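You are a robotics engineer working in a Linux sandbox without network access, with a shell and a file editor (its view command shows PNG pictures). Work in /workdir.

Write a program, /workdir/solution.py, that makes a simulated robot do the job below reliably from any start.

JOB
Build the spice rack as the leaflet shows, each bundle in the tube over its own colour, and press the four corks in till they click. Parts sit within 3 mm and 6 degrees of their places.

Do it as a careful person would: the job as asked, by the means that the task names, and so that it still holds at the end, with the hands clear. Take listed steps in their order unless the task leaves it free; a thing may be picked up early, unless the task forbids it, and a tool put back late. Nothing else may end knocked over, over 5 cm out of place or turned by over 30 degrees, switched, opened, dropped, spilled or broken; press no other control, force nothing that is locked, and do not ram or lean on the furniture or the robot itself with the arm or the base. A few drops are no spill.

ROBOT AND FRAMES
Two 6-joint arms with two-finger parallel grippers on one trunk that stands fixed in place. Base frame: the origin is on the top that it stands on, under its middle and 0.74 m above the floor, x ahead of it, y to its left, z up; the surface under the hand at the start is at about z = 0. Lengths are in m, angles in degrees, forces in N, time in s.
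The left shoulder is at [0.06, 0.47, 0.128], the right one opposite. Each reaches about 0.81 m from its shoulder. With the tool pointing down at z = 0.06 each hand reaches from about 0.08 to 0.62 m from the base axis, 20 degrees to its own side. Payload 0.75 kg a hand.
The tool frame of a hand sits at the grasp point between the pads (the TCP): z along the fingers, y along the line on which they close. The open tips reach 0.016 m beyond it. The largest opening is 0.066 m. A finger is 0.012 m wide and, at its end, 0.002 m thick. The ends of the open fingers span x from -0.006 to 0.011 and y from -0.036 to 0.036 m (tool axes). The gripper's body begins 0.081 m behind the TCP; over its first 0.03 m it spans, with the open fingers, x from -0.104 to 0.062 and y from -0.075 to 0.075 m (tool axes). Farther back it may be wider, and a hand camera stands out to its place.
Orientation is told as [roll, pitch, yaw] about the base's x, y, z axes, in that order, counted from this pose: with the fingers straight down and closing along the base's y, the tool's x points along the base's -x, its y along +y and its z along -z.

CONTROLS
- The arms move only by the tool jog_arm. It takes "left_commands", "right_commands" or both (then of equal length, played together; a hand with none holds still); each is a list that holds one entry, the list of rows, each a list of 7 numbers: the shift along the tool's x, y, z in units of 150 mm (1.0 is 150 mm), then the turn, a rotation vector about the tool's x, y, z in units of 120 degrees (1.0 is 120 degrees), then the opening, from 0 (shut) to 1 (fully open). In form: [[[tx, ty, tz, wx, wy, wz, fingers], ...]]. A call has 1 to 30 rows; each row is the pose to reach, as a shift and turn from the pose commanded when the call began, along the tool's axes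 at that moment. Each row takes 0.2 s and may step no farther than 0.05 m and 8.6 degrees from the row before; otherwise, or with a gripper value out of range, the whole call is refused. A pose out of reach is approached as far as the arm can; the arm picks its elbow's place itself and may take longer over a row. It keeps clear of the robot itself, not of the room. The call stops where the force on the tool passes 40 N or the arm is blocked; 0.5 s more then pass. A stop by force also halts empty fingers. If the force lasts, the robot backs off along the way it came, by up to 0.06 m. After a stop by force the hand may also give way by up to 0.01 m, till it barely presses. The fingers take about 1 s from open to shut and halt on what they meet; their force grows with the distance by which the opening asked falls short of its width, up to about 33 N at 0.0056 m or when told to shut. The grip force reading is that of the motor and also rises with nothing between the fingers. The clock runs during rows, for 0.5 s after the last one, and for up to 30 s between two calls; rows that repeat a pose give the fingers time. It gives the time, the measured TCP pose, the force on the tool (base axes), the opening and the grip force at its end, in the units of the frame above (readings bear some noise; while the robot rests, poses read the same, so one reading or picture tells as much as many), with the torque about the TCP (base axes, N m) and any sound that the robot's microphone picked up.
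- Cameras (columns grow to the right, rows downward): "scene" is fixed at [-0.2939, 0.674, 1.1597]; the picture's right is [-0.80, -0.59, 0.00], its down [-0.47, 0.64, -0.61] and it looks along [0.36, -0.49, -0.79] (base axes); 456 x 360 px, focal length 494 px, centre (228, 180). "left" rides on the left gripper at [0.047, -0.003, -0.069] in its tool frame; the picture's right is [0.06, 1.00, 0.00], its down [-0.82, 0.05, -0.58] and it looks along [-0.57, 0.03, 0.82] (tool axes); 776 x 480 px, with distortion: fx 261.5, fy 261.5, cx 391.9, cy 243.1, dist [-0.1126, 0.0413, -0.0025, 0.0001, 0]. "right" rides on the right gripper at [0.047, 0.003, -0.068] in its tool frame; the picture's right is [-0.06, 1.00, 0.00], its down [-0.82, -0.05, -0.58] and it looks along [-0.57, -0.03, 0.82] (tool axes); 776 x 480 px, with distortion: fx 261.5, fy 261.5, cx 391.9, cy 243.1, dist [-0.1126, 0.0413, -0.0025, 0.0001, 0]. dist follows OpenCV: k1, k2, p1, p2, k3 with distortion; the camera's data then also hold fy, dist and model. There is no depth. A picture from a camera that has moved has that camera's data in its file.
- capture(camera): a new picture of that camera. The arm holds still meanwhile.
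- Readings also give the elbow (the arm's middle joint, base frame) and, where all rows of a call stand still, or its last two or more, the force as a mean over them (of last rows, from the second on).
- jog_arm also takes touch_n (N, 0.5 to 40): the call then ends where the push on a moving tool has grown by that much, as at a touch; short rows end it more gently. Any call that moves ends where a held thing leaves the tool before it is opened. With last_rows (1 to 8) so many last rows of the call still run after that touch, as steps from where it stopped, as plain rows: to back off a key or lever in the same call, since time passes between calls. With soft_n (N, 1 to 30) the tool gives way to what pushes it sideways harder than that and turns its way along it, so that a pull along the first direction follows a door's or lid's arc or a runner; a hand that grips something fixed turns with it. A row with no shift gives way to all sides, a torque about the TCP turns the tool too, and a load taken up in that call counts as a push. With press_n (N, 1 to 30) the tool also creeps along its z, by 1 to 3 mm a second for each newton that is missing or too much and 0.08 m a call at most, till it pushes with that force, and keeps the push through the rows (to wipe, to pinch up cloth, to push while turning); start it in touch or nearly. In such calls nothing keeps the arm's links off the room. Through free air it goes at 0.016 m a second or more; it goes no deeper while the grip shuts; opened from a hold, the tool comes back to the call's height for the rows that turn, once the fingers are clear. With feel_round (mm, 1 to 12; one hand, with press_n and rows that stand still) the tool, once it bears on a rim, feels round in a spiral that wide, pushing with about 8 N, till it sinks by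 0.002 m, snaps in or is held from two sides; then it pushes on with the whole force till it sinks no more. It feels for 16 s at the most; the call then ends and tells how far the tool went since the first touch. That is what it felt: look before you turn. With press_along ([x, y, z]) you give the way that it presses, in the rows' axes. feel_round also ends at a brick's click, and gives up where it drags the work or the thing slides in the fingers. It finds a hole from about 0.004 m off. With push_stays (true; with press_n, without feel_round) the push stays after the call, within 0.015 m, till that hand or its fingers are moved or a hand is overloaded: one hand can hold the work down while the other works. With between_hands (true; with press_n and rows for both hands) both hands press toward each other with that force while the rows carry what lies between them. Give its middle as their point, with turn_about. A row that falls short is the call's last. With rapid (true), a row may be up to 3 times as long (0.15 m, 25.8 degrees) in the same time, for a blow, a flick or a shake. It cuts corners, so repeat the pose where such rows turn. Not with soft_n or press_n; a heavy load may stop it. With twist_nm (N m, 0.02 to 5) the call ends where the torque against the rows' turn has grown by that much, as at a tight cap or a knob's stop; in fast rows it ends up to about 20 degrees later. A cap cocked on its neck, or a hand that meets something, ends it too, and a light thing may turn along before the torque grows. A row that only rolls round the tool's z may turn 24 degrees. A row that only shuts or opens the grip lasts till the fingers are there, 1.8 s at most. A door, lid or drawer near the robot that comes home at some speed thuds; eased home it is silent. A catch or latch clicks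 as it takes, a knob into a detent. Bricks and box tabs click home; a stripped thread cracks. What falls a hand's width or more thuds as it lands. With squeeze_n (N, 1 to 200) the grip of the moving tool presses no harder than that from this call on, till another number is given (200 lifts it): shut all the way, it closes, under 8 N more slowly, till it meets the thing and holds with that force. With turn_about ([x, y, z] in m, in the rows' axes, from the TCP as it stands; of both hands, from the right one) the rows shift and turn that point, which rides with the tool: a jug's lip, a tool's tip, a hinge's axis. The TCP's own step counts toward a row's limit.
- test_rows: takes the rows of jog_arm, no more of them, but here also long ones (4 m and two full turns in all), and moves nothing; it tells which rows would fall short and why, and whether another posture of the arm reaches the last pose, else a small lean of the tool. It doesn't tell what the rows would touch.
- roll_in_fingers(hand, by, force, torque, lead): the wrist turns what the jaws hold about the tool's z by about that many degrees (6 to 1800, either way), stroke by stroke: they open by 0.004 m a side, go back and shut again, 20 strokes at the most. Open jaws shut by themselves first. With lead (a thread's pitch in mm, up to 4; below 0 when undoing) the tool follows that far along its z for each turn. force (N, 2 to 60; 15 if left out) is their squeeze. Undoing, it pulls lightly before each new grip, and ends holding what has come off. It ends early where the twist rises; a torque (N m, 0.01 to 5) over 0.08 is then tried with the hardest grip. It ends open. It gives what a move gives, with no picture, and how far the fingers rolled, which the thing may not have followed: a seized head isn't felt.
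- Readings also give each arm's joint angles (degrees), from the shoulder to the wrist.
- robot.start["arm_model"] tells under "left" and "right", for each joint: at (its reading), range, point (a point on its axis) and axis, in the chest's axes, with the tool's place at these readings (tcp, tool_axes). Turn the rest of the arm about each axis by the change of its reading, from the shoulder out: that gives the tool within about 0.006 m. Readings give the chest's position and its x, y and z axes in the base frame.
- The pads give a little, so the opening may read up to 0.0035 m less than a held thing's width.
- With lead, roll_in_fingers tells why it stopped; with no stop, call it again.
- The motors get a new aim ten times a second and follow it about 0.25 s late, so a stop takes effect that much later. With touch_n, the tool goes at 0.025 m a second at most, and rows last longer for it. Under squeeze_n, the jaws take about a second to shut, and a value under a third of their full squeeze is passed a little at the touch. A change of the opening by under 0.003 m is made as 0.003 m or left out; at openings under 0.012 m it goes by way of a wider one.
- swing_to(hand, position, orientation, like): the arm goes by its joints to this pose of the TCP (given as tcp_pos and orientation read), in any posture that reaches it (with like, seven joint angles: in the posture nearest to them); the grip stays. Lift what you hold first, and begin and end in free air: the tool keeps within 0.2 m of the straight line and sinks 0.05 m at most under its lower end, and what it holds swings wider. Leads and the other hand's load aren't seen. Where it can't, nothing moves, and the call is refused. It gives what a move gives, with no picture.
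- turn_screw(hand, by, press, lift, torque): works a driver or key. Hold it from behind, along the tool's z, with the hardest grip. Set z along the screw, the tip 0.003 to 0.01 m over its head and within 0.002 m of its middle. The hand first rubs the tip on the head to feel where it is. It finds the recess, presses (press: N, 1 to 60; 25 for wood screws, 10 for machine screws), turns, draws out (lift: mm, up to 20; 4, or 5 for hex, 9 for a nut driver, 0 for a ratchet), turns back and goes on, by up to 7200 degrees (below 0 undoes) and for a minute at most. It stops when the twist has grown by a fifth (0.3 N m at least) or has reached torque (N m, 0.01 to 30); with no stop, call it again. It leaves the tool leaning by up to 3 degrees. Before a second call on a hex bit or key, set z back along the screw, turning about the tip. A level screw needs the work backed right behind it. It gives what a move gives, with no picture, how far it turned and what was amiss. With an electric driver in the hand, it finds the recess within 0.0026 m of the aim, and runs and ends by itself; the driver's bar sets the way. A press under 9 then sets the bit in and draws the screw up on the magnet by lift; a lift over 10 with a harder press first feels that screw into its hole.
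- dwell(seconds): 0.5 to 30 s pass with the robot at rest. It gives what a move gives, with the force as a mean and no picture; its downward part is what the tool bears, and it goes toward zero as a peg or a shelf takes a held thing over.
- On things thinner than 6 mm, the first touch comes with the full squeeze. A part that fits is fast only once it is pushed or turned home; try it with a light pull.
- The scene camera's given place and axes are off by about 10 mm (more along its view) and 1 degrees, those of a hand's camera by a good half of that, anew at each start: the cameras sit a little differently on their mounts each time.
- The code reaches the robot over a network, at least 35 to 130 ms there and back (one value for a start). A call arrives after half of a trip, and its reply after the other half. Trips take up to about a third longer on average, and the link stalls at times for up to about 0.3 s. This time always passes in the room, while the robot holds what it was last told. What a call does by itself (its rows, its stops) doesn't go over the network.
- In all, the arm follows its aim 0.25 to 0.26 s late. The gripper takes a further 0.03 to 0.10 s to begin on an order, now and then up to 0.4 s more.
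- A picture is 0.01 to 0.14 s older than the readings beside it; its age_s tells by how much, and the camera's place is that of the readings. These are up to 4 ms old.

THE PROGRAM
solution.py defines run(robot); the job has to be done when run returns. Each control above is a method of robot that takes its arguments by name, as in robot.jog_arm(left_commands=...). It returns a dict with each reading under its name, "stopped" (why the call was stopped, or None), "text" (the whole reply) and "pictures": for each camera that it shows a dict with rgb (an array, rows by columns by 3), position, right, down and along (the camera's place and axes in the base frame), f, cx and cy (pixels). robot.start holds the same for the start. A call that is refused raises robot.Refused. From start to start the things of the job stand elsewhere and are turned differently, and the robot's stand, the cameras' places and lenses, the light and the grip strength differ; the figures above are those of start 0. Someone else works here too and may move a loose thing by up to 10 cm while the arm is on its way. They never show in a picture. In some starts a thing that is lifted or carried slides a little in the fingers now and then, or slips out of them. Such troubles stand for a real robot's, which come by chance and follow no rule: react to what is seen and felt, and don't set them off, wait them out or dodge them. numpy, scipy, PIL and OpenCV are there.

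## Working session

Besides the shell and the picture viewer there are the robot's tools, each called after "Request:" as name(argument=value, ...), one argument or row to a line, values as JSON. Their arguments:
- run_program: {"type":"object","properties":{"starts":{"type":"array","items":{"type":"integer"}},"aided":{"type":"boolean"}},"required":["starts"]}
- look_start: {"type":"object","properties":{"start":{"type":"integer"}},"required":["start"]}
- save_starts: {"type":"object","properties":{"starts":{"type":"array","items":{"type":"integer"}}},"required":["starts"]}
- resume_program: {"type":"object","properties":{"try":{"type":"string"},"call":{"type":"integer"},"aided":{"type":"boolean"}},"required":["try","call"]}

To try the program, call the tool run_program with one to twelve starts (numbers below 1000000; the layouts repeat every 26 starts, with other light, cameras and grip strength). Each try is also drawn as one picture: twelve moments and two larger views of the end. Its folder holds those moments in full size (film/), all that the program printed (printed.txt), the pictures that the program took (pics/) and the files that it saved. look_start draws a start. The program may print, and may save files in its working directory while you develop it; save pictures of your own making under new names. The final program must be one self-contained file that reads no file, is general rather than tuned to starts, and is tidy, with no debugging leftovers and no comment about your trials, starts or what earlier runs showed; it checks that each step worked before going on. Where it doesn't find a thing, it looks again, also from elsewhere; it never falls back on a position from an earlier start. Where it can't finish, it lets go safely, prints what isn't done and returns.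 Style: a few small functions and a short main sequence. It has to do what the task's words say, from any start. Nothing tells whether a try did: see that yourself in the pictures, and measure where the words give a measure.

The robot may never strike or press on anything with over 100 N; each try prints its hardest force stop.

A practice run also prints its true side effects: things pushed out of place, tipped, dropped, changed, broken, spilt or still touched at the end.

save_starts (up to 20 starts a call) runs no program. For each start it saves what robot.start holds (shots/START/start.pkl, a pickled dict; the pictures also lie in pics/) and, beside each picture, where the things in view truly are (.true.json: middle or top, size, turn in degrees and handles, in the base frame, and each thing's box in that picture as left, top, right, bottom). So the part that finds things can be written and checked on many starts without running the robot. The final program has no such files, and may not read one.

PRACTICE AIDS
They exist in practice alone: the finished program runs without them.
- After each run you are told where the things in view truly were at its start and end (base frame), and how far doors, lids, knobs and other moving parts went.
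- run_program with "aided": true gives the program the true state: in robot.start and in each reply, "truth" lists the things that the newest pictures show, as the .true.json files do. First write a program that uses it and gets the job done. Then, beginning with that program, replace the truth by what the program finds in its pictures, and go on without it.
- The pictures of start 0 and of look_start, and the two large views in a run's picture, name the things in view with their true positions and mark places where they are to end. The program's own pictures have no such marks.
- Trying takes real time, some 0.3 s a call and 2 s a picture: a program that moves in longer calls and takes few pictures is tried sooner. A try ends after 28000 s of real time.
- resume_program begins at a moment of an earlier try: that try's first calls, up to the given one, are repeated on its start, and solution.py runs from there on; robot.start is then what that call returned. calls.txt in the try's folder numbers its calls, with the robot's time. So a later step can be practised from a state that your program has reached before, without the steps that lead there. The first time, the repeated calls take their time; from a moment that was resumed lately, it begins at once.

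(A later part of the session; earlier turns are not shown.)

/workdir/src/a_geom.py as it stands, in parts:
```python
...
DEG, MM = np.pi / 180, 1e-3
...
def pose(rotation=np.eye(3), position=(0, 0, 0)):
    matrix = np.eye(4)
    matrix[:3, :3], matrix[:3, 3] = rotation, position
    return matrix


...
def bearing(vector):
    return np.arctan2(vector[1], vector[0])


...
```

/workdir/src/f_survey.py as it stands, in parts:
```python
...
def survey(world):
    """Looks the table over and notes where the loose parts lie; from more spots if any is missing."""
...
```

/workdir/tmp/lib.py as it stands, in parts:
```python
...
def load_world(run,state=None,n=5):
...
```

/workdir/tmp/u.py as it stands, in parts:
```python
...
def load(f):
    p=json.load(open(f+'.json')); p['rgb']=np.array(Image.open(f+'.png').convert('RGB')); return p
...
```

```bash
cd /workdir; cat src/h_work.py src/i_job.py; cat dbg/log.py dbg/resume.py dbg/probe.py; cat res.py build.py lg.sh tmp/lib.py
```

```text
# ---------------------------------------------------------------- picking and placing

def check_hold(arm):
    if not -0.0055 < arm.width - arm.load.kind.width < 0.003:
        raise Trouble(f"the {arm.load.kind.name} is not in the fingers")


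def pick(world, plan):
    arm, part = plan.arm, plan.part
    world.park(arm.partner)
    arm.open_to(WIDE_OPEN)
    world.travel(arm, plan.above)
    view = world.view(arm).behind(world.things(part))
    part.pose, score, _ = fit([view], part.kind.look, plan.lying, (3, 3, 0.3, 0.1, 0.1, 2), shift(part.middle))
    if score < part.kind.sure[1]:
        raise Trouble(f"the {part.kind.name} is no longer where it lay")
    grasp = part.pose @ plan.grip
    arm.open_to(plan.opening)
    arm.steer(shift(Z * 0.03) @ grasp, 0.0012, pace=0.008)
    arm.steer(grasp, 0.0015, 2)
    arm.open_to(0, squeeze_n=200)
    arm.load, arm.grip = part, inv(part.pose) @ shift(Z * (arm.tool - grasp)[2, 3]) @ grasp
    check_hold(arm)
    arm.glide(shift(Z * RISE) @ grasp)
    check_hold(arm)


def stations(world, arm, points):
    """Two postures from which this arm's camera sees the points well, from different sides."""
    def clarity(q):
        ray = arm.camera(q - arm.errors[:6])[:3, 3] - centre
        seen = in_sight(centre + ray, ring, blocks).mean()
        return seen / norm(ray) ** 0.5 * (1 - abs(q[3]) / 15) * (1.3 - abs(unit(ray)[2] - 0.65))

    def worth(pair):
        (a, azimuth_a), (b, azimuth_b) = pair
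        apart = min(abs(np.sin((azimuth_a - azimuth_b) * DEG)), 0.9)
        return scores[a.tobytes()] * scores[b.tobytes()] * apart / (10 + abs(a - b).sum())

    other, centre, options, scores = arm.partner, np.mean(points, 0), [], {}
    blocks = planes_of(world.things() + other.bodies(other.q))
    ring = np.vstack([point + disc(17, z, 0, 8) for point in points for z in (1, 12)])
    distance = 0.15 + 0.5 * norm(points[0] - centre)
    for azimuth in range(0, 360, 15):
        tools = [looking(arm, centre, azimuth * DEG, slant * DEG, distance + more, roll)
                 for slant in (35, 45, 55, 65) for more in (0, 0.04, 0.09, 0.15) for roll in (0, np.pi)]
        postures = list(world.postures(arm, tools))
        scores.update((q.tobytes(), clarity(q)) for q in postures)
        options += [(q, azimuth) for q in sorted(postures, key=lambda q: -scores[q.tobytes()])[:4]]
    pairs = [(a, b) for (a, _), (b, _) in sorted(itertools.combinations(options, 2), key=worth, reverse=True)]
    if not pairs:
        raise Trouble("there is nowhere to watch from")
    planes = world.obstacles(arm)
    return next((pair for pair in pairs[:25] if world.clear_way(arm, pair, planes)), pairs[0])


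def anchored(world, view):
    """The view, with its camera's pose put right by how it shows the foot."""
    held = [(arm.load.kind.hull, arm.held) for arm in world.arms if arm.load]
    found = fit([view.behind(world.things(world.foot) + held)], FOOT.look, world.foot.pose,
                (1.5, 1.5, 1.5, 0.4, 0.4, 0.4), shift(view.eye))
    if found.score > FOOT.sure[1]:
        view.camera = world.foot.pose @ inv(found.pose) @ view.camera
        view.eye = view.camera[:3, 3]
    return view


def watch(world, arm, postures):
    views = []
    arm.open_to(WIDE_OPEN)
    for q in sorted(postures, key=lambda q: abs(q - arm.q).sum()):
        if abs(q - arm.q).max() > 2 * DEG:
            world.travel(arm, q)
        views.append(world.view(arm))
    return [anchored(world, view) for view in views]


def in_air(look):
    """The look of a part against any background."""
    return [(paint._replace(edge=None) if paint.edge == REDDER else paint, pieces) for paint, pieces in look]


def measure_held(world, arm, views):
    """Finds how the part sits in the fingers."""
    kind = arm.load.kind
    views, fits = [view.behind(world.things()) for view in views], []
    for swivel in (0, 3, -3, 6, -6, 10, -10, 15, -15):
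        guess = arm.tool @ pose(rot(Y * swivel * DEG)) @ inv(arm.grip)
        fits.append(fit(views, in_air(kind.look), guess, (3, 2, 3, 2, 4, 2), arm.tool, WIDE_SPANS[1:]))
        found = max(fits, key=lambda one: one.score)
        if found.score > 0.75:
            break
    if found.score < kind.sure[1]:
        raise Trouble(f"the {kind.name} cannot be made out in the fingers")
    arm.grip = inv(found.pose) @ arm.tool


def measure_gate(world, arm, views, gate, goal):
    """The goal, put right by where the pictures show the gate's rims."""
    rims = []
    for guide, point in gate.rims:
        clear = [view.behind([(arm.load.kind.hull, arm.held), *world.things(guide)]) for view in views]
        sway = 0.4 if guide.kind is FOOT else 1
        seen = fit(clear, guide.kind.look, guide.pose, (2, 2, 1.5, sway, sway, 0.5), shift(move(guide.pose, point)))
        if seen.score < guide.kind.sure[1]:
            raise Trouble(f"the {guide.kind.name} is no longer where it stood")
        rims.append(move(seen.pose, point))
    turn = np.arctan(np.tan(bearing(rims[1] - rims[0]) - bearing(goal[:, 0]))) if len(rims) > 1 else 0
    return pose(rot(Z * turn) @ goal[:3, :3], np.mean(rims, 0) - Z * gate.height)


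def tool_over(arm, goal, height):
    return shift(Z * height) @ goal @ arm.grip


def lower(arm, goal, height, pace=0.003):
    """Lowers the part to this height over its goal. Tells whether it got there."""
    while (now := (arm.held - goal)[2, 3]) > max(height, 0) + 0.002:
        target = max(now - 0.012, height)
        arm.glide(tool_over(arm, goal, target), pace)
        if (arm.held - goal)[2, 3] > max(target, 0) + 0.6 * (now - target):
            return False
    return True


def peck(arm, gate, goal):
    """One try at the gate, with a light touch. Tells whether the part went in."""
    arm.steer(tool_over(arm, goal, gate.height + 0.005), tries=2)
    arm.stir(shift(Z * (gate.height - 0.004)) @ goal, 0.004)
    return (arm.held - goal)[2, 3] < gate.height - 0.0022


def pass_gate(world, arm, gate, goal, down_to):
    """Eases the held part through the gate; where it lands on a rim, lifts it and measures anew."""
    posts = None
    for _ in range(12):
        arm.steer(tool_over(arm, goal, gate.height + 0.014), 0.002)
        check_hold(arm)
        posts = posts or stations(world, arm.partner, [move(guide.pose, point) for guide, point in gate.rims])
        views = watch(world, arm.partner, posts)
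        measure_held(world, arm, views)
        goal = measure_gate(world, arm, views, gate, goal)
        if peck(arm, gate, goal) and lower(arm, goal, down_to):
            if down_to > 0:
                return goal, posts
            measure_held(world, arm, watch(world, arm.partner, posts))
            if abs((arm.held - goal)[2, 3]) < 0.003 and arm.held[2, 2] > np.cos(4 * DEG):
                return goal, posts
        arm.glide(shift(Z * (gate.height + 0.008 - (arm.held - goal)[2, 3])) @ arm.tool, 0.004)
    raise Trouble(f"the {arm.load.kind.name} does not go in")


def place(world, plan, seat):
    arm, part, goal = plan.arm, plan.part, plan.goal
    tools = [tool_over(arm, goal, seat.gates[0].height + HOVER), tool_over(arm, goal, 0)]
    world.travel(arm, strain(arm, [*tools, tools[1] @ shift(-Z * BACK_OFF)])[1][0])
    for gate, down_to in zip(seat.gates, [gate.height + 0.013 for gate in seat.gates[1:]] + [-0.002]):
        goal, posts = pass_gate(world, arm, gate, goal, down_to)
    arm.open_to(release_opening(part.kind))
    part.pose, part.home, arm.load = goal, True, None
    arm.glide(arm.tool @ shift(-Z * BACK_OFF))
    arm.glide(shift(Z * 0.03) @ arm.tool)
    views = watch(world, arm.partner, posts)
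    fit([view.behind(world.things(part)) for view in views], in_air(part.kind.look), part.pose, (2, 2, 2, 2, 2, 1), shift(part.middle))
    return part


# ---------------------------------------------------------------- the job

def seat_for(world, kind, x):
    foot, built = world.foot, world.built
    in_foot = [(foot, np.array([x, 0, 33]) * MM)]
    if kind is POST:
        return Seat(kind, x, 13, [Gate(0.02, in_foot)])
    if kind is RAIL:
        return Seat(kind, x, 93, [Gate(0.02, [(built[POST, hole], Z * 0.1) for hole in POST_HOLES])])
    if kind is TUBE:
        rail = built[RAIL, 0]
        in_rail = [(rail, np.array([x * np.sign(rail.pose[:, 0] @ foot.pose[:, 0]), 0, 15]) * MM)]
        return Seat(kind, x, 13, [Gate(0.095, in_rail), Gate(0.02, in_foot)])
    z = 163 if kind is CORK else 64
    return Seat(kind, x, z, [Gate((173 - z) * MM, [(built[TUBE, x], Z * 0.16)])])


def fill(world, kind, x):
    seat = seat_for(world, kind, x)
    plan = plan_transfer(world, seat)
    pick(world, plan)
    world.built[kind, x] = place(world, plan, seat)


def label_order(world):
    return list(BUNDLES.values())


def steps(world):
    return [*((POST, x) for x in POST_HOLES), (RAIL, 0), *((TUBE, x) for x in SOCKETS),
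            *zip(label_order(world), SOCKETS), *((CORK, x) for x in SOCKETS)]


def build(world):
    for kind, x in steps(world):
        if (kind, x) not in world.built:
            fill(world, kind, x)


def run(robot):
    world = World(robot)
    calibrate(world)
    survey(world)
    build(world)
    for arm in world.arms:
        world.park(arm)
import pickle,time,os,functools,traceback
np.set_printoptions(precision=1,suppress=True,linewidth=200)
LOGF=open('log.txt','w'); T0=time.time(); STATE={'n':0,'fit':0,'quiet':0,'caps':0}
def say(*a): print(f"[{STATE['n']}|{time.time()-T0:.0f}]",*a,file=LOGF,flush=True)
def _show(v,look,M,s=2,pad=25):
    ol=v.outline(look,M)
    if not ol: return np.zeros((20,20,3),np.uint8)
    uv=np.vstack([o[2] for o in ol]); h,w=v.rgb.shape[:2]
    x0,y0=np.maximum(uv.min(0)-pad,0).astype(int); x1,y1=np.minimum(uv.max(0)+pad,(w,h)).astype(int)
    im=cv2.resize(np.clip(v.rgb[y0:y1,x0:x1]*1.4,0,255).astype(np.uint8),None,fx=s,fy=s,interpolation=cv2.INTER_CUBIC)
    for a,b in uv: cv2.circle(im,(int((a-x0+.5)*s),int((b-y0+.5)*s)),0,(0,255,255),-1)
    return im[::-1,::-1] if v.camera[2,1]>0 else im
def _name(look):
    return next((k.name for k in [FOOT,LEAFLET]+[k for k,_ in KIT] if k.look[0][1] is look[0][1]),'?')
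_fit=fit
def fit(views,look,guess,spread,frame=None,*a,**k):
    f=_fit(views,look,guess,spread,frame,*a,**k)
    if not STATE['quiet']:
        STATE['fit']+=1; fr=guess[:3,3] if frame is None else frame[:3,3]
        say('  fit#%d'%STATE['fit'],_name(look),'%.2f'%f.score,'d',(move(f.pose@inv(guess),fr)-fr)*1000,rotvec(f.pose@inv(guess))/DEG,'sd',np.sqrt(np.diag(f.cover))/np.repeat([MM,DEG],3))
        ims=[_show(v,look,f.pose) for v in views]; H=max(i.shape[0] for i in ims)
        cv2.imwrite('fit%03d.jpg'%STATE['fit'],np.hstack([np.pad(i,((0,H-i.shape[0]),(0,3),(0,0))) for i in ims])[...,::-1])
        pickle.dump(([(v.tag,v.camera,v.blocks,v.table_colour) for v in views],_name(look),guess,spread,frame,f.pose),open('fit%03d.pkl'%STATE['fit'],'wb'))
    return f
def _wrap(name,quiet=False,after=None):
    fn=globals()[name]
    def w(*a,**k):
        say(name); STATE['quiet']+=quiet
        try: r=fn(*a,**k)
        except Trouble as e: say(name,'TROUBLE',e); raise
        finally: STATE['quiet']-=quiet
        if after: after(r,*a)
        return r
    globals()[name]=w
def _save(world,tag):
    pickle.dump(dict(arms=[{k:v for k,v in vars(a).items() if k not in('robot','load','reply','partner')} for a in world.arms],loads=[a.load and world.parts.index(a.load) for a in world.arms],
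        parts=[(p.kind.name,p.pose,p.home) for p in world.parts],unseen=bool(world.unseen),built={(k.name,x):world.parts.index(p) for (k,x),p in world.built.items()}),open(f"state_{STATE['n']}_{tag}.pkl",'wb'))
def _load(world,f):
    d=pickle.load(open(f,'rb')); K={k.name:k for k in [FOOT,LEAFLET]+[k for k,_ in KIT]}
    world.parts=[Part(K[n],p,h) for n,p,h in d['parts']]; world.foot=world.parts[0]; world.unseen=world.unseen if d['unseen'] else []
    world.built={(K[k],x):world.parts[i] for (k,x),i in d.get('built',{}).items()}
    for a,v,l in zip(world.arms,d['arms'],d['loads']): vars(a).update(v); a.load=None if l is None else world.parts[l]
_wrap('calibrate',True,lambda r,w:say('misfit',adjust(w),np.array([s.found.score*100 for s in w.sightings]).round().astype(int),[a.errors[:6]/DEG for a in w.arms]))
_wrap('survey',True,lambda r,w:(say(' '.join(p.kind.name[:4]+'%.0f,%.0f'%tuple(p.middle[:2]*1000) for p in w.parts)),_save(w,'survey')))
def _plan(p,w,seat):
    if p: say('plan',seat.kind.name,seat.x,p.arm.side,'cost %.1f'%p.cost,'open',round(p.opening*1000),'from',p.part.middle*1000,'above',(p.above/DEG).round(),'toolz',(p.goal@p.grip)[:3,2]*10,'toolx',(p.goal@p.grip)[:3,0]*10,'grip',p.grip[:3,3]*1000)
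_wrap('plan_transfer',False,_plan); _wrap('pick'); _wrap('fill',False,lambda r,w,*a:_save(w,'placed')); _wrap('place'); _wrap('stations',False,lambda r,w,arm,pts:say('eyes',[(arm.camera(q)[:3,3]-np.mean(pts,0))*1000 for q in r]))
_glide=Arm.glide
def glide(self,goal,*a,**k):
    _glide(self,goal,*a,**k); e=(self.tool-goal)[:3,3]*1000; s=''
    if self.load: s=f"tip {(self.tool@inv(self.grip)-goal@inv(self.grip))[:3,3]*1000} z {(self.tool@inv(self.grip))[2,3]*1000:.1f}"
    say('  glide',self.side[0],'z%.1f'%(goal[2,3]*1000),'err',e,rotvec(self.tool@inv(goal))/DEG,s,'lead',(self.aim-self.read)/DEG,'w%.1f'%(self.width*1000),self.reply['stopped'] or '')
Arm.glide=glide
_peck=peck
def peck(arm,gate,goal):
    r=_peck(arm,gate,goal); say('PECK',arm.load.kind.name,'%.0f'%(gate.height*1000),r,((arm.held-goal)[:3,3]-Z*gate.height)*1000); return r
_lower=lower
def lower(arm,goal,h,*a):
    r=_lower(arm,goal,h,*a); say('LOWER',r,(arm.held-goal)[:3,3]*1000); return r
class Spy:
    def __init__(s,r): s.r=r; s.start=r.start; s.Refused=r.Refused
    def __getattr__(s,n):
        def f(**k):
            try: r=getattr(s.r,n)(**k)
            except s.r.Refused as e: say('REFUSED',n,e); raise
            STATE['n']+=1
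            if n=='capture':
                STATE['truth']=r.get('truth'); STATE['pic']=f"{STATE['n']:03d}_{k['camera']}"; p=r['pictures'][k['camera']]
                pickle.dump({**{a:b for a,b in p.items() if a!='rgb'},'sig':p['rgb'][::40,::40].copy()},open('p'+STATE['pic']+'.pkl','wb'))
            extra=[l for l in r['text'].split('\n') if not l.startswith(('left_','right_','time_s','chest','stopped')) and 'joints allow' not in l]
            if n!='capture' and (r['stopped'] or 'press_n' in k or 'sound' in r['text']): say('  ',n,{a:b for a,b in k.items() if 'commands' not in a},(r['stopped'] or '')[17:90],extra)
            return r
        return f
_view=World.view
def view(self,arm):
    v=_view(self,arm); v.tag=STATE['pic']
    if not STATE['quiet']: say('  view',v.tag)
    return v
World.view=view
_run=run
def run(robot):
    try: _run(Spy(robot))
    except Exception: say(traceback.format_exc()); print(traceback.format_exc()[-100:])

def _run(robot):
    robot.start=pickle.load(open('/workdir/shots/5/start.pkl','rb')); world=World(robot); _load(world,'/workdir/runs/029_start5/state_236_x.pkl'); STATE['n']=236; STATE['world']=world
    build(world)
    for arm in world.arms: world.park(arm)
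def build(world):
    arm=world.arms[1]; arm.note(START); world.arms[0].note(START); arm.aim=arm.read; arm.opening=0
    say('PROBE start',arm.q/DEG,arm.tool[:3,3])
    for q in([60,-5,95,0,40,0],[60,-5,95,0,20,0],[60,-5,95,0,-20,0],[60,-5,95,0,20,0],[60,-5,95,0,8,0],[60,-5,95,0,-8,0],[60,-5,95,0,-20,0],[60,-5,95,0,-40,0],[60,-5,95,40,-40,0],[60,-5,95,40,40,0],[60,-5,95,60,40,-60],[60,-5,95,60,-40,-60],[60,-5,95,-60,40,60],[60,-5,95,0,40,60],[60,-5,95,60,-40,-60],[74,4,98,65,-26,-62],[82,15,95,75,-54,-65],[84,20,87,82,-65,-71]):
        a=arm.q
        try: ok=arm.swing(np.array(q)*DEG)
        except Trouble as e: ok=str(e)
        say('PROBE',(a/DEG).round(),q,ok,(arm.q/DEG).round(),arm.tool[:3,3]*1000)
    raise SystemExit
_r=run
def run(robot):
    global START; START=robot.start; _r(robot)
"""res.py RUN CALL [dbg...]: builds a solution that resumes from the state saved at that call"""
import glob,sys,subprocess
f=glob.glob(f'/workdir/runs/{sys.argv[1]}*/state_{sys.argv[2]}_*.pkl')[0]; n=int(f.split('/')[3].split('start')[1].split('_')[0])
open('/workdir/dbg/resume.py','w').write(f'''
def _run(robot):
    robot.start=pickle.load(open('/workdir/shots/{n%26}/start.pkl','rb')); world=World(robot); _load(world,'{f}'); STATE['n']={sys.argv[2]}; STATE['world']=world
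    build(world)
    for arm in world.arms: world.park(arm)
''')
subprocess.run(['python','build.py','log','resume']+sys.argv[3:]); print(f)
import glob,sys
s=''.join(open(f).read() for f in sorted(glob.glob('/workdir/src/*.py')))
for d in sys.argv[1:]: s+='\n\n'+open(f'/workdir/dbg/{d}.py').read()
open('/workdir/solution.py','w').write(s); compile(s,'solution.py','exec'); print(len(s.splitlines()),'lines')
#!/bin/bash
# compact view of a run's log
grep -v "glide\|  view\|stations\|plan_tr\|] fill\|] pick$\|] place$\|  steps\|  joints\|eyes\|^ " runs/$1*/log.txt | sed 's/ sd \[.*//; s/ above \[[^]]*\]//; s/  */ /g' | cut -c1-${2:-150}
import glob,pickle,time,sys
for _f in sorted(glob.glob('/workdir/src/*.py')): exec(compile(open(_f).read(),_f,'exec'))
np.set_printoptions(precision=2,suppress=True,linewidth=170)
def show(v,look,M,s=3,pad=15,gain=1.3,box=None):
    ol=v.outline(look,M)
    if not ol: return np.zeros((20,20,3),np.uint8)
    uv=np.vstack([o[2] for o in ol]); h,w=v.rgb.shape[:2]
    x0,y0=np.maximum(uv.min(0)-pad,0).astype(int); x1,y1=np.minimum(uv.max(0)+pad,(w,h)).astype(int)
    if box: x0,y0,x1,y1=box
    im=cv2.resize(np.clip(v.rgb[y0:y1,x0:x1]*gain,0,255).astype(np.uint8),None,fx=s,fy=s,interpolation=cv2.INTER_CUBIC)
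    for a,b in uv[::1 if s>=2 else 2]: cv2.circle(im,(int((a-x0+.5)*s),int((b-y0+.5)*s)),0 if s<4 else 1,(0,255,255),-1)
    return im
def sheet(ims,out='/workdir/tmp/m.png',W=1500):
    from PIL import Image
    x=y=hh=0; pl=[]
    for im in ims:
        if x+im.shape[1]>W and x: x=0; y+=hh+3; hh=0
        pl.append((x,y,im)); x+=im.shape[1]+3; hh=max(hh,im.shape[0])
    S=Image.new('RGB',(W,y+hh))
    for x,y,im in pl: S.paste(Image.fromarray(im),(x,y))
    S.save(out)
def datasets(pat='runs/012_start*/log.pkl'):
    for f in sorted(glob.glob('/workdir/'+pat)):
        st,F,cal,LOG=pickle.load(open(f,'rb'))
        tf=[t for l in LOG[:10] for t in l['truth'] if 'foot' in t['name']][0]; d=np.r_[F[:2,3]-tf['centre'][:2],0]
        yield f.split('/')[3],st,F,cal,LOG,d
def fingers(T,w): return [(FINGER,T@pose(rot(Z*a))@shift(Y*w/2)) for a in(0,np.pi)]
def view(l,col=None,extra=[]):
    b=planes_of(fingers(l['T'][l['side']],l['w'][l['side']])+extra); b[...,3]-=.003
    return View(l['pic'],l['C'],b,col)
class FakeRobot:
    class Refused(Exception): pass
    def __init__(s,start): s.start=start
def restore(world,l):
    for a,r,w in zip(world.arms,l['read'],l['w']): a.read=r; a.width=w
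    arm=[a for a in world.arms if a.side==l['side']][0]
    return arm,world.view_of(arm,l['pic'])
def load_world(run,state=None,n=5):
    f=sorted(glob.glob(f'/workdir/runs/{run}*/state_*.pkl'),key=lambda f:int(f.split('_')[-2]))[-1] if state is None else glob.glob(f'/workdir/runs/{run}*/state_{state}_*.pkl')[0]
    n=int(f.split('/')[3].split('start')[1].split('_')[0])%26
    world=World(FakeRobot(pickle.load(open(f'/workdir/shots/{n}/start.pkl','rb'))))
    d=pickle.load(open(f,'rb')); K={k.name:k for k in [FOOT,LEAFLET]+[k for k,_ in KIT]}
    world.parts=[Part(K[n],p,h) for n,p,h in d['parts']]; world.foot=world.parts[0]; world.unseen=world.unseen if d['unseen'] else []
    world.built={(K[k],x):world.parts[i] for (k,x),i in d.get('built',{}).items()}
    for a,v,l in zip(world.arms,d['arms'],d['loads']): vars(a).update(v); a.load=None if l is None else world.parts[l]
    return world
def pic_path(run,tag):
    d=glob.glob(f'/workdir/runs/{run}*')[0]
    caps=[int(l.split()[0]) for l in open(d+'/calls.txt') if 'capture' in l]
    mine=sorted(glob.glob(d+'/p*_*.pkl'),key=lambda f:int(f.split('/p')[-1].split('_')[0])); pngs=sorted([f for f in glob.glob(d+'/pics/*.png') if '/000_' not in f],key=lambda f:int(f.split('/')[-1].split('_')[0]))
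    return pngs[len(pngs)-len(mine)+mine.index(f'{d}/p{tag}.pkl')] if mine else f'{d}/pics/{tag}.png'
def load_pic(run,tag):
    import json
    f=pic_path(run,tag); p=json.load(open(f[:-3]+'json')); p['rgb']=cv2.imread(f)[...,::-1]; return p
def load_fit(run,n):
    vs,name,guess,spread,frame,M=pickle.load(open(glob.glob(f'/workdir/runs/{run}*/fit{n:03d}.pkl')[0],'rb')); K={k.name:k for k in [FOOT,LEAFLET]+[k for k,_ in KIT]}
    return [View(load_pic(run,t),c,b,col) for t,c,b,col in vs],K[name],guess,spread,frame,M
def pic_view(world,run,tag):
    p=load_pic(run,tag); arm=world.arms['right' in tag]; T=camera_pose(p)@inv(arm.mount)
    arm.read=min(arm.postures(T,-1),key=lambda q:abs(q[3])); return world.view_of(arm,p)
```

View /workdir/start0/pics/000_scene.png

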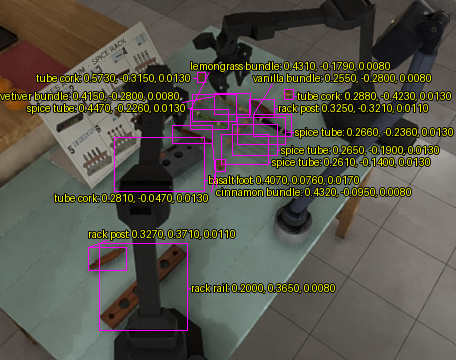

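```bash
cd /workdir; ls shots | tr '\n' ' '; ls tmp | tr '\n' ' '; echo; python - <<'E'
import json,glob
t=json.load(open(glob.glob('shots/5/pics/*scene.true.json')[0]))
print(json.dumps(t)[:1500])
import pickle
s=pickle.load(open('shots/5/start.pkl','rb'))
print(s['arm_model']['right'])
E
```

```text
0 1 10 11 12 13 14 15 16 17 18 19 2 20 21 22 23 24 25 3 4 5 6 7 8 9 006_start3.pkl 006_start7.pkl 016_start17.pkl 016_start21.pkl a.py b.py b1.py cal.py cal2.py cal3.py cal4.py data.py dims.py fits.py fr.py fr2.py fr3.py fr4.py lay.py left0.png left1.png lib.py m.png m2.png meas1.py mont.py p1.py right0.png right1.png s0.png s1.png u.py w1.py 
{"time_s": 0.0, "things": [{"name": "basalt foot", "centre": [0.298, -0.024, 0.017], "size": [0.26, 0.084, 0.033], "yaw": -90.0, "tilt": 0, "foot_top_z": [0.0, 0.033], "box": [207, 147, 259, 207]}, {"name": "rack post", "centre": [0.222, 0.263, 0.011], "size": [0.021, 0.021, 0.1], "yaw": 19.0, "tilt": 90, "foot_top_z": [0.0, 0.021]}, {"name": "rack post", "centre": [0.231, -0.408, 0.011], "size": [0.021, 0.021, 0.1], "yaw": -127.0, "tilt": 90, "foot_top_z": [0.0, 0.021], "box": [297, 118, 308, 137]}, {"name": "rack rail", "centre": [0.328, 0.302, 0.008], "size": [0.26, 0.046, 0.015], "yaw": 78.0, "tilt": 0, "foot_top_z": [0.0, 0.015], "box": [123, 209, 185, 259]}, {"name": "spice tube", "centre": [0.215, -0.28, 0.013], "size": [0.026, 0.026, 0.16], "yaw": 90.0, "tilt": 90, "foot_top_z": [0.0, 0.026], "box": [269, 135, 306, 160]}, {"name": "spice tube", "centre": [0.215, -0.24, 0.013], "size": [0.026, 0.026, 0.16], "yaw": 90.0, "tilt": 90, "foot_top_z": [0.0, 0.026], "box": [263, 140, 300, 166]}, {"name": "spice tube", "centre": [0.2, -0.191, 0.013], "size": [0.026, 0.026, 0.16], "yaw": 92.0, "tilt": 90, "foot_top_z": [0.0, 0.026], "box":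 [259, 150, 297, 174]}, {"name": "spice tube", "centre": [0.395, -0.28, 0.013], "size": [0.026, 0.026, 0.16], "yaw": 90.0, "tilt": 90, "foot_top_z": [0.0, 0.026], "box": [238, 117, 267, 138]}, {"name": "vanilla bundle", "centre": [0.194, -0.326, 0.008], "size": [0.016, 0.016, 0.136], "yaw": 82.0, "tilt": 90, "foot_top_z": [0.0, 0.016], "box": 
{'at': [49.3, 1.29, 0.0, 78.65, 0.11, 100.51, 49.18], 'range': [[-175.0, 175.0], [-104.0, 70.0], [0.0, 0.0], [2.0, 178.0], [-175.0, 175.0], [-105.0, 126.0], [-175.0, 175.0]], 'point': [[0.06, -0.47, -0.048], [0.06, -0.47, 0.0], [0.06, -0.47, 0.0], [0.1032, -0.4198, 0.2986], [0.2316, -0.2705, 0.3336], [0.2959, -0.1958, 0.3511], [0.2952, -0.1963, 0.2463]], 'axis': [[0.0, 0.0, 1.0], [-0.7581, 0.6521, 0.0], [0.0, 0.0, 0.0], [-0.7581, 0.6521, 0.0], [0.6421, 0.7464, 0.1748], [-0.7583, 0.6519, 0.0018], [-0.0064, -0.0047, -1.0]], 'slides': [False, False, False, False, False, False, False], 'tcp': [0.2946, -0.1968, 0.1513], 'tool_axes': [[-1.0, -0.0016, 0.0057], [-0.0016, 1.0, -0.0047], [-0.0056, -0.0047, -1.0]]}
```

```bash
cd /workdir; cat tmp/p1.py | head -60; cat tmp/lay.py | head -40; python - <<'E'
import json,glob
for n in range(26):
    T={}
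    for f in glob.glob(f'shots/{n}/pics/*.true.json'):
        for t in json.load(open(f))['things']: T[(t['name'],tuple(t['centre']))]=t
    s=f'{n}: '
    for k,t in sorted(T.items()):
        if 'foot' in t['name'] or 'tube' in t['name'] or 'bundle' in t['name']:
            nm={'basalt foot':'F','spice tube':'T','tube cork':'C'}.get(t['name'],'B')
            s+=f"{nm}({t['centre'][0]*100:.0f},{t['centre'][1]*100:.0f}"+(f",{t['yaw']:.0f}) " if nm!='C' else ') ')
    print(s)
E
```

```text
from lib import *
w=load_world('029',222)
seat=seat_for(w,TUBE,-69)
for part in [p for p in w.parts if p.kind is TUBE]:
    for arm in w.arms:
        opts=sorted(pick_options(w,arm,part),key=lambda o:o.cost)
        if not opts: continue
        p=best_plan(w,opts,seat_poses(w,seat),.095)
        print(part.middle*1000,arm.side,[round(o.cost,1) for o in opts[:6]],p and round(p.cost,1))
        if p:
            t=p.goal@p.grip; c,path=strain(arm,[shift(Z*.13)@t,t,t@shift(-Z*.035)]); print('   ',c,np.array(path)/DEG,p.grip[:3,3]*1000,t[:3,2])
import json,glob,pickle
for s in range(26):
    th={}
    for c in ['scene','left','right']:
        for t in json.load(open(f'shots/{s}/pics/000_{c}.true.json'))['things']:
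            th[(t['name'],tuple(t['centre']))]=t
    st=pickle.load(open(f'shots/{s}/start.pkl','rb'))
    print('---',s,len(th),st['left_tcp_pos'],st['right_tcp_pos'],st['pictures']['scene']['position'], st['arm_model']['left']['point'][1],st['arm_model']['right']['point'][1],st['chest position'])
    print('; '.join(f"{k[0].replace(' bundle','').replace('spice ','').replace('rack ','').replace('tube cork','cork').replace('basalt ','')} {t['centre'][0]:.2f},{t['centre'][1]:.2f},{t['yaw']:.0f}" +('' if t['tilt'] in(0,90) else f" tilt{t['tilt']}") for k,t in sorted(th.items())))
0: F(41,8,79) B(43,-10,100) B(43,-18,95) T(26,-14,91) T(26,-19,90) T(27,-24,94) T(45,-23,91) C(28,-5) C(29,-42) C(30,25) C(57,-32) B(26,-28,90) B(42,-28,90) 
1: F(30,-2,73) B(38,-19,90) B(38,-23,90) T(21,-29,88) T(22,-24,90) T(22,-20,90) T(41,-28,87) C(17,-13) C(19,32) C(35,17) C(53,-32) B(20,-33,90) B(41,-36,61) 
2: F(35,1,-171) B(43,-9,89) B(44,-13,90) T(24,-19,93) T(25,-9,89) T(26,-14,90) T(44,-17,89) C(21,18) C(30,-43) C(40,42) C(56,-22) B(26,-23,88) B(42,-22,89) 
3: F(31,2,-108) B(42,-17,102) B(44,-23,90) T(20,-17,83) T(26,-28,90) T(26,-24,90) T(47,-28,98) C(38,21) C(40,-43) C(45,-8) C(54,-35) B(25,-32,88) B(42,-34,84) 
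4: F(35,-3,-159) B(44,-24,90) B(43,-28,90) T(26,-34,88) T(26,-29,90) T(35,-19,91) T(44,-33,90) C(22,-22) C(30,37) C(38,-51) C(59,-42) B(22,-38,89) B(45,-39,101) 
5: F(30,-2,-90) B(38,-20,91) B(38,-24,88) T(20,-19,92) T(22,-28,90) T(22,-24,90) T(40,-28,90) C(21,1) C(32,-43) C(40,5) C(49,-34) B(19,-33,82) B(38,-33,85) 
6: F(33,-4,-176) B(43,-25,92) B(43,-28,89) T(22,-28,91) T(26,-33,90) T(30,-17,108) T(46,-32,92) C(28,27) C(34,9) C(39,-45) C(56,-42) B(26,-37,89) B(45,-38,88) 
7: F(30,4,23) B(43,-12,85) B(44,-18,90) T(24,-12,91) T(26,-24,90) T(26,-19,90) T(44,-24,95) C(25,25) C(32,-48) C(41,22) C(58,-28) B(26,-28,90) B(47,-30,98) 
8: F(38,-2,-75) B(44,-19,90) B(44,-23,94) T(22,-28,91) T(24,-19,89) T(26,-24,90) T(44,-29,91) C(34,18) C(39,17) C(51,-39) C(55,-29) B(20,-34,105) B(42,-33,90) 
9: F(29,7,85) B(43,-8,87) B(44,-13,90) T(26,-18,90) T(26,-14,90) T(26,-10,90) T(44,-19,88) C(32,24) C(36,-34) C(40,0) C(57,-24) B(26,-22,93) B(43,-23,89) 
10: F(39,-6,-117) B(42,-23,79) B(43,-28,90) T(20,-19,100) T(26,-34,87) T(26,-29,90) T(45,-33,92) C(25,-12) C(37,36) C(40,13) C(54,-41) B(24,-39,93) B(41,-43,112) 
11: F(33,2,-88) B(44,-14,90) B(44,-18,97) T(21,-24,87) T(26,-19,90) T(26,-15,90) T(46,-24,93) C(26,20) C(37,-41) C(48,2) C(59,-27) B(24,-29,93) B(45,-31,100) 
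12: F(36,3,-93) B(44,-14,90) B(43,-18,96) T(20,-10,81) T(26,-17,91) T(26,-23,90) T(46,-23,91) C(26,10) C(33,-40) C(35,29) C(54,-28) B(22,-27,88) B(42,-28,99) 
13: F(33,3,84) B(44,-14,92) B(44,-18,90) T(26,-23,90) T(26,-19,90) T(27,-14,87) T(46,-23,86) C(23,-43) C(31,31) C(45,11) C(53,-28) B(26,-28,90) B(42,-31,103) 
14: F(36,10,-141) B(42,-6,99) B(44,-13,90) T(24,-8,103) T(26,-18,90) T(26,-14,90) T(46,-18,88) C(24,-38) C(34,38) C(35,30) C(59,-23) B(26,-23,90) B(41,-25,114) 
15: F(35,-3,-166) B(43,-20,106) B(44,-28,90) T(26,-23,92) T(26,-33,90) T(26,-29,90) T(45,-33,86) C(32,-16) C(38,35) C(40,28) C(53,-42) B(24,-38,86) B(42,-38,91) 
16: F(32,5,-122) B(43,-13,89) B(44,-18,90) T(23,-15,90) T(26,-23,90) T(26,-19,90) T(47,-22,91) C(29,-35) C(36,29) C(46,-4) C(58,-30) B(26,-28,90) B(44,-32,68) 
17: F(34,5,27) B(42,-11,69) B(43,-18,90) T(20,-14,91) T(26,-23,90) T(26,-19,90) T(46,-23,93) C(20,-37) C(29,23) C(39,23) C(59,-27) B(22,-28,90) B(45,-28,84) 
18: F(29,1,-17) B(42,-12,101) B(43,-19,86) T(22,-12,87) T(22,-24,87) T(26,-19,90) T(43,-24,88) C(23,-39) C(26,13) C(40,18) C(58,-26) B(25,-28,90) B(43,-28,92) 
19: F(32,5,-82) B(44,-14,93) B(44,-18,90) T(26,-24,88) T(26,-19,90) T(27,-14,87) T(44,-22,93) C(37,-40) C(41,24) C(42,13) C(59,-29) B(24,-32,88) B(46,-32,95) 
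20: F(40,4,89) B(41,-13,96) B(43,-19,92) T(24,-14,90) T(26,-19,90) T(27,-24,88) T(44,-23,90) C(26,-5) C(27,6) C(40,-38) C(55,-31) B(22,-28,94) B(42,-30,86) 
21: F(30,11,175) B(44,-6,98) B(44,-13,90) T(25,3,89) T(26,-19,94) T(26,-14,90) T(44,-18,90) C(32,-34) C(45,23) C(46,4) C(57,-19) B(36,-27,91) B(42,-23,90) 
22: F(31,-4,-41) B(42,-19,86) B(44,-23,90) T(25,-19,91) T(26,-28,90) T(26,-24,90) T(45,-28,88) C(26,-46) C(31,17) C(33,29) C(59,-30) B(24,-35,80) B(41,-37,102) 
23: F(25,11,7) B(38,-5,105) B(38,-13,90) T(18,-5,95) T(22,-14,90) T(22,-18,89) T(41,-18,92) C(23,0) C(26,38) C(37,-35) C(52,-21) B(20,-23,90) B(39,-25,95) 
24: F(36,5,-95) B(42,-13,81) B(44,-18,88) T(20,-6,86) T(26,-23,90) T(26,-19,90) T(45,-23,94) C(27,18) C(30,-40) C(43,23) C(56,-30) B(24,-27,90) B(42,-28,83) 
25: F(35,4,-102) B(43,-13,85) B(43,-17,88) T(26,-19,90) T(26,-15,90) T(27,-24,91) T(47,-23,87) C(29,32) C(35,-40) C(47,9) C(57,-31) B(23,-30,89) B(44,-31,108) 
```

```bash
cd /workdir/tmp; cat > a.py <<'E'
from lib import *
w=load_world('029',222)
for p in w.parts: print(p.kind.name,p.middle*1000,p.pose[:3,2],p.pose[:3,0])
print(w.arms[1].limits/DEG, w.arms[1].links)
E
python a.py; cat p1.py >/dev/null; python p1.py; ls ../runs
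```

```text
foot [301.36 -24.05  16.5 ] [0. 0. 1.] [ 0.01 -1.    0.  ]
leaflet [594.8  -28.61 125.42] [ 0.01 -0.    1.  ] [ 1.    0.01 -0.01]
rail [301.25 -23.99  98.92] [0. 0. 1.] [ 0.02 -1.    0.  ]
post [300.73  85.37  63.  ] [0. 0. 1.] [ 0.51 -0.86  0.  ]
post [ 303.38 -133.77   62.43] [0. 0. 1.] [1.   0.01 0.  ]
cork [ 324.21 -426.91   14.03] [-0.  0.  1.] [-0.75  0.66 -0.  ]
cork [ 493.64 -338.08   14.01] [-0.  0.  1.] [-0.75  0.67 -0.  ]
cork [406.52  50.8   14.04] [-0.  0.  1.] [-0.75  0.66 -0.  ]
cork [216.34  11.28  14.01] [-0. -0.  1.] [-0.54 -0.84 -0.  ]
vanilla bundle [ 198.9  -326.21    7.87] [ 0.99 -0.14 -0.  ] [-0.  0. -1.]
cinnamon bundle [ 382.01 -200.27    7.62] [-1.   -0.03  0.  ] [-0. -0. -1.]
lemongrass bundle [ 389.66 -236.3     7.57] [ 1.   -0.04 -0.  ] [-0.  0. -1.]
vetiver bundle [ 388.59 -333.8     7.62] [-1.    0.08  0.  ] [-0.  0. -1.]
tube [ 217.5  -241.73   12.75] [1.   0.01 0.  ] [ 0.  0. -1.]
tube [ 399.29 -278.83   13.  ] [ 1. -0.  0.] [ 0.  0. -1.]
tube [ 219.37 -280.83   12.85] [ 1.    0.02 -0.  ] [-0. -0. -1.]
tube [ 204.61 -193.59   13.22] [ 1.    0.04 -0.  ] [-0. -0. -1.]
[[-175. -104.    2. -175. -105. -175.]
 [ 175.   70.  178.  175.  126.  175.]] [0.31 0.3  0.2 ]
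[ 217.5  -241.73   12.75] right [np.float64(13.6), np.float64(13.6)] None
[ 399.29 -278.83   13.  ] right [np.float64(2.0), np.float64(2.4), np.float64(2.4), np.float64(2.4), np.float64(2.4), np.float64(7.3)] 11.3
    0.35658549831184533 [[ 75.13   9.57 105.04  53.49 -37.58 133.05]
 [ 75.13  23.96 112.91  37.62 -53.42 155.33]
 [ 77.93  20.09 120.04  39.32 -57.13 156.03]] [ -4.5   0.  146. ] [ 0.7   0.72 -0.  ]
[ 219.37 -280.83   12.85] right [np.float64(6.9), np.float64(6.9), np.float64(8.2), np.float64(8.2), np.float64(9.2), np.float64(9.2)] 9.1
    0.4846845435231323 [[ 81.05  15.43  96.56  72.7  -53.65 -62.29]
 [ 81.05  28.53 104.35  60.5  -62.07 -39.63]
 [ 84.96  25.63 109.8   62.78 -65.75 -38.62]] [ -4.66  -0.   146.  ] [0.86 0.51 0.  ]
[ 204.61 -193.59   13.22] right [np.float64(2.4), np.float64(5.7)] None
002_start1
004_start0
005_start3
005_start7
006_start3
006_start7
007_start3
008_start3
009_start1
010_start3
011_start3
012_start14
012_start17
012_start21
012_start3
012_start5
012_start8
013_start5
014_start12
014_start2
014_start9
015_start14
015_start21
016_start14
016_start17
016_start21
017_start5
018_start5
019_start5
020_start5
021_start5
022_start5
023_start5
024_start5
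025_start5
026_start5
027_start5
027_start8
028_start5
029_start5
030_start5
031_start5
```

```bash
cd /workdir; grep -h "REFUSED" runs/029_start5/log.txt | cut -c1-330 | sort | uniq | head -3; grep -h "PROBE\|REFUSED" runs/031_start5/log.txt | cut -c1-170
```

```text
[233|144] REFUSED swing_to it found no way there; nothing moved
[234|146] REFUSED swing_to it found no way there; nothing moved
[235|148] REFUSED swing_to it found no way there; nothing moved
[236|1] PROBE start [54.7 -2.2 78.6 15.5 59.5 18.8] [ 0.3 -0.1  0.4]
[237|2] PROBE [55. -2. 79. 15. 59. 19.] [60, -5, 95, 0, 40, 0] True [60. -5. 95.  0. 40.  0.] [303.3 -49.1 303.5]
[238|3] PROBE [60. -5. 95.  0. 40.  0.] [60, -5, 95, 0, 20, 0] True [60. -5. 95. -1. 20.  0.] [320.6 -19.2 363.3]
[239|5] PROBE [60. -5. 95. -1. 20.  0.] [60, -5, 95, 0, -20, 0] True [ 60.  -5.  95.  -1. -20.   1.] [321.2 -19.2 500.2]
[240|7] PROBE [ 60.  -5.  95.  -1. -20.   1.] [60, -5, 95, 0, 20, 0] True [60. -5. 95.  0. 19. -0.] [319.8 -18.2 365.4]
[241|8] PROBE [60. -5. 95.  0. 19. -0.] [60, -5, 95, 0, 8, 0] True [60. -5. 95. -0.  8.  0.] [326.2  -9.9 403.1]
[242|9] PROBE [60. -5. 95. -0.  8.  0.] [60, -5, 95, 0, -8, 0] True [60. -5. 95. -1. -8.  2.] [325.4  -9.8 458.9]
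[243|10] PROBE [60. -5. 95. -1. -8.  2.] [60, -5, 95, 0, -20, 0] True [ 60.  -5.  95.  -0. -20.   0.] [320.7 -18.3 499. ]
[244|12] PROBE [ 60.  -5.  95.  -0. -20.   0.] [60, -5, 95, 0, -40, 0] True [ 60.  -5.  95.   0. -40.  -0.] [304.3 -48.5 559.5]
[245|14] PROBE [ 60.  -5.  95.   0. -40.  -0.] [60, -5, 95, 40, -40, 0] True [ 60.  -5.  95.  40. -40.  -0.] [374.5 -90.5 531. ]
[246|17] PROBE [ 60.  -5.  95.  40. -40.  -0.] [60, -5, 95, 40, 40, 0] True [60. -5. 95. 40. 40.  0.] [234.7  -8.9 334.5]
[247|18] PROBE [60. -5. 95. 40. 40.  0.] [60, -5, 95, 60, 40, -60] True [ 60.  -5.  95.  60.  40. -60.] [206.4   7.3 365.6]
[248|21] PROBE [ 60.  -5.  95.  60.  40. -60.] [60, -5, 95, 60, -40, -60] True [ 60.  -5.  95.  60. -40. -60.] [ 399.5 -104.5  498.8]
[248|22] REFUSED swing_to it found no way there; nothing moved
[248|22] PROBE [ 60.  -5.  95.  60. -40. -60.] [60, -5, 95, -60, 40, 60] False [ 60.  -5.  95.  60. -40. -60.] [ 399.5 -104.5  498.8]
[248|22] REFUSED swing_to it found no way there; nothing moved
[248|22] PROBE [ 60.  -5.  95.  60. -40. -60.] [60, -5, 95, 0, 40, 60] False [ 60.  -5.  95.  60. -40. -60.] [ 399.5 -104.5  498.8]
[249|23] PROBE [ 60.  -5.  95.  60. -40. -60.] [60, -5, 95, 60, -40, -60] True [ 60.  -5.  95.  60. -40. -61.] [ 399.9 -105.3  497.1]
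[250|24] PROBE [ 60.  -5.  95.  60. -40. -61.] [74, 4, 98, 65, -26, -62] True [ 74.   4.  98.  64. -26. -61.] [290.5  43.  359.3]
[251|26] PROBE [ 74.   4.  98.  64. -26. -61.] [82, 15, 95, 75, -54, -65] True [ 82.  15.  95.  75. -54. -65.] [290.1  45.  298.5]
[252|27] PROBE [ 82.  15.  95.  75. -54. -65.] [84, 20, 87, 82, -65, -71] True [ 84.  20.  87.  82. -65. -71.] [294.3  42.2 300.6]
```

```bash
cd /workdir; python - <<'E'
import json,glob
for n in (5,0,21,23,4):
    T={}
    for f in glob.glob(f'shots/{n}/pics/*.true.json'):
        for t in json.load(open(f))['things']: T[(t['name'],tuple(t['centre']))]=t
    print(n,len(T),sorted(set(k[0] for k in T)))
    print([ {a:b for a,b in t.items() if a!='box'} for k,t in T.items() if 'leaf' in k[0] or 'cork' in k[0]][:2])
E
cd tmp; cat > a.py <<'E'
from lib import *
import glob
for f in sorted(glob.glob('/workdir/runs/*/state_*survey.pkl')):
    d=pickle.load(open(f,'rb'))
    print(f.split('/')[3],[(n,p[:3,3].round(3),round(bearing(p[:,0])/DEG)) for n,p,h in d['parts'] if n in('leaflet','foot')])
E
python a.py
```

```text
5 16 ['basalt foot', 'cinnamon bundle', 'lemongrass bundle', 'rack post', 'rack rail', 'spice tube', 'tube cork', 'vanilla bundle', 'vetiver bundle']
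[{'name': 'tube cork', 'centre': [0.32, -0.427, 0.013], 'size': [0.029, 0.029, 0.026], 'yaw': 164.0, 'tilt': 0, 'foot_top_z': [0.0, 0.026]}, {'name': 'tube cork', 'centre': [0.49, -0.339, 0.013], 'size': [0.029, 0.029, 0.026], 'yaw': 28.0, 'tilt': 0, 'foot_top_z': [0.0, 0.026]}]
0 16 ['basalt foot', 'cinnamon bundle', 'lemongrass bundle', 'rack post', 'rack rail', 'spice tube', 'tube cork', 'vanilla bundle', 'vetiver bundle']
[{'name': 'tube cork', 'centre': [0.288, -0.423, 0.013], 'size': [0.029, 0.029, 0.026], 'yaw': 30.0, 'tilt': 0, 'foot_top_z': [0.0, 0.026]}, {'name': 'tube cork', 'centre': [0.573, -0.315, 0.013], 'size': [0.029, 0.029, 0.026], 'yaw': 51.0, 'tilt': 0, 'foot_top_z': [0.0, 0.026]}]
21 16 ['basalt foot', 'cinnamon bundle', 'lemongrass bundle', 'rack post', 'rack rail', 'spice tube', 'tube cork', 'vanilla bundle', 'vetiver bundle']
[{'name': 'tube cork', 'centre': [0.322, -0.338, 0.013], 'size': [0.029, 0.029, 0.026], 'yaw': 72.0, 'tilt': 0, 'foot_top_z': [0.0, 0.026]}, {'name': 'tube cork', 'centre': [0.571, -0.194, 0.013], 'size': [0.029, 0.029, 0.026], 'yaw': -114.0, 'tilt': 0, 'foot_top_z': [0.0, 0.026]}]
23 16 ['basalt foot', 'cinnamon bundle', 'lemongrass bundle', 'rack post', 'rack rail', 'spice tube', 'tube cork', 'vanilla bundle', 'vetiver bundle']
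[{'name': 'tube cork', 'centre': [0.369, -0.352, 0.013], 'size': [0.029, 0.029, 0.026], 'yaw': -29.0, 'tilt': 0, 'foot_top_z': [0.0, 0.026]}, {'name': 'tube cork', 'centre': [0.525, -0.214, 0.013], 'size': [0.029, 0.029, 0.026], 'yaw': 64.0, 'tilt': 0, 'foot_top_z': [0.0, 0.026]}]
4 16 ['basalt foot', 'cinnamon bundle', 'lemongrass bundle', 'rack post', 'rack rail', 'spice tube', 'tube cork', 'vanilla bundle', 'vetiver bundle']
[{'name': 'tube cork', 'centre': [0.38, -0.508, 0.013], 'size': [0.029, 0.029, 0.026], 'yaw': -136.0, 'tilt': 0, 'foot_top_z': [0.0, 0.026]}, {'name': 'tube cork', 'centre': [0.588, -0.421, 0.013], 'size': [0.029, 0.029, 0.026], 'yaw': 157.0, 'tilt': 0, 'foot_top_z': [0.0, 0.026]}]
017_start5 [('foot', array([ 0.3 , -0.02,  0.  ]), -89), ('leaflet', array([0.69, 0.  , 0.  ]), -5)]
018_start5 [('foot', array([ 0.3 , -0.02,  0.  ]), -89), ('leaflet', array([ 0.47, -0.03,  0.  ]), 0)]
```

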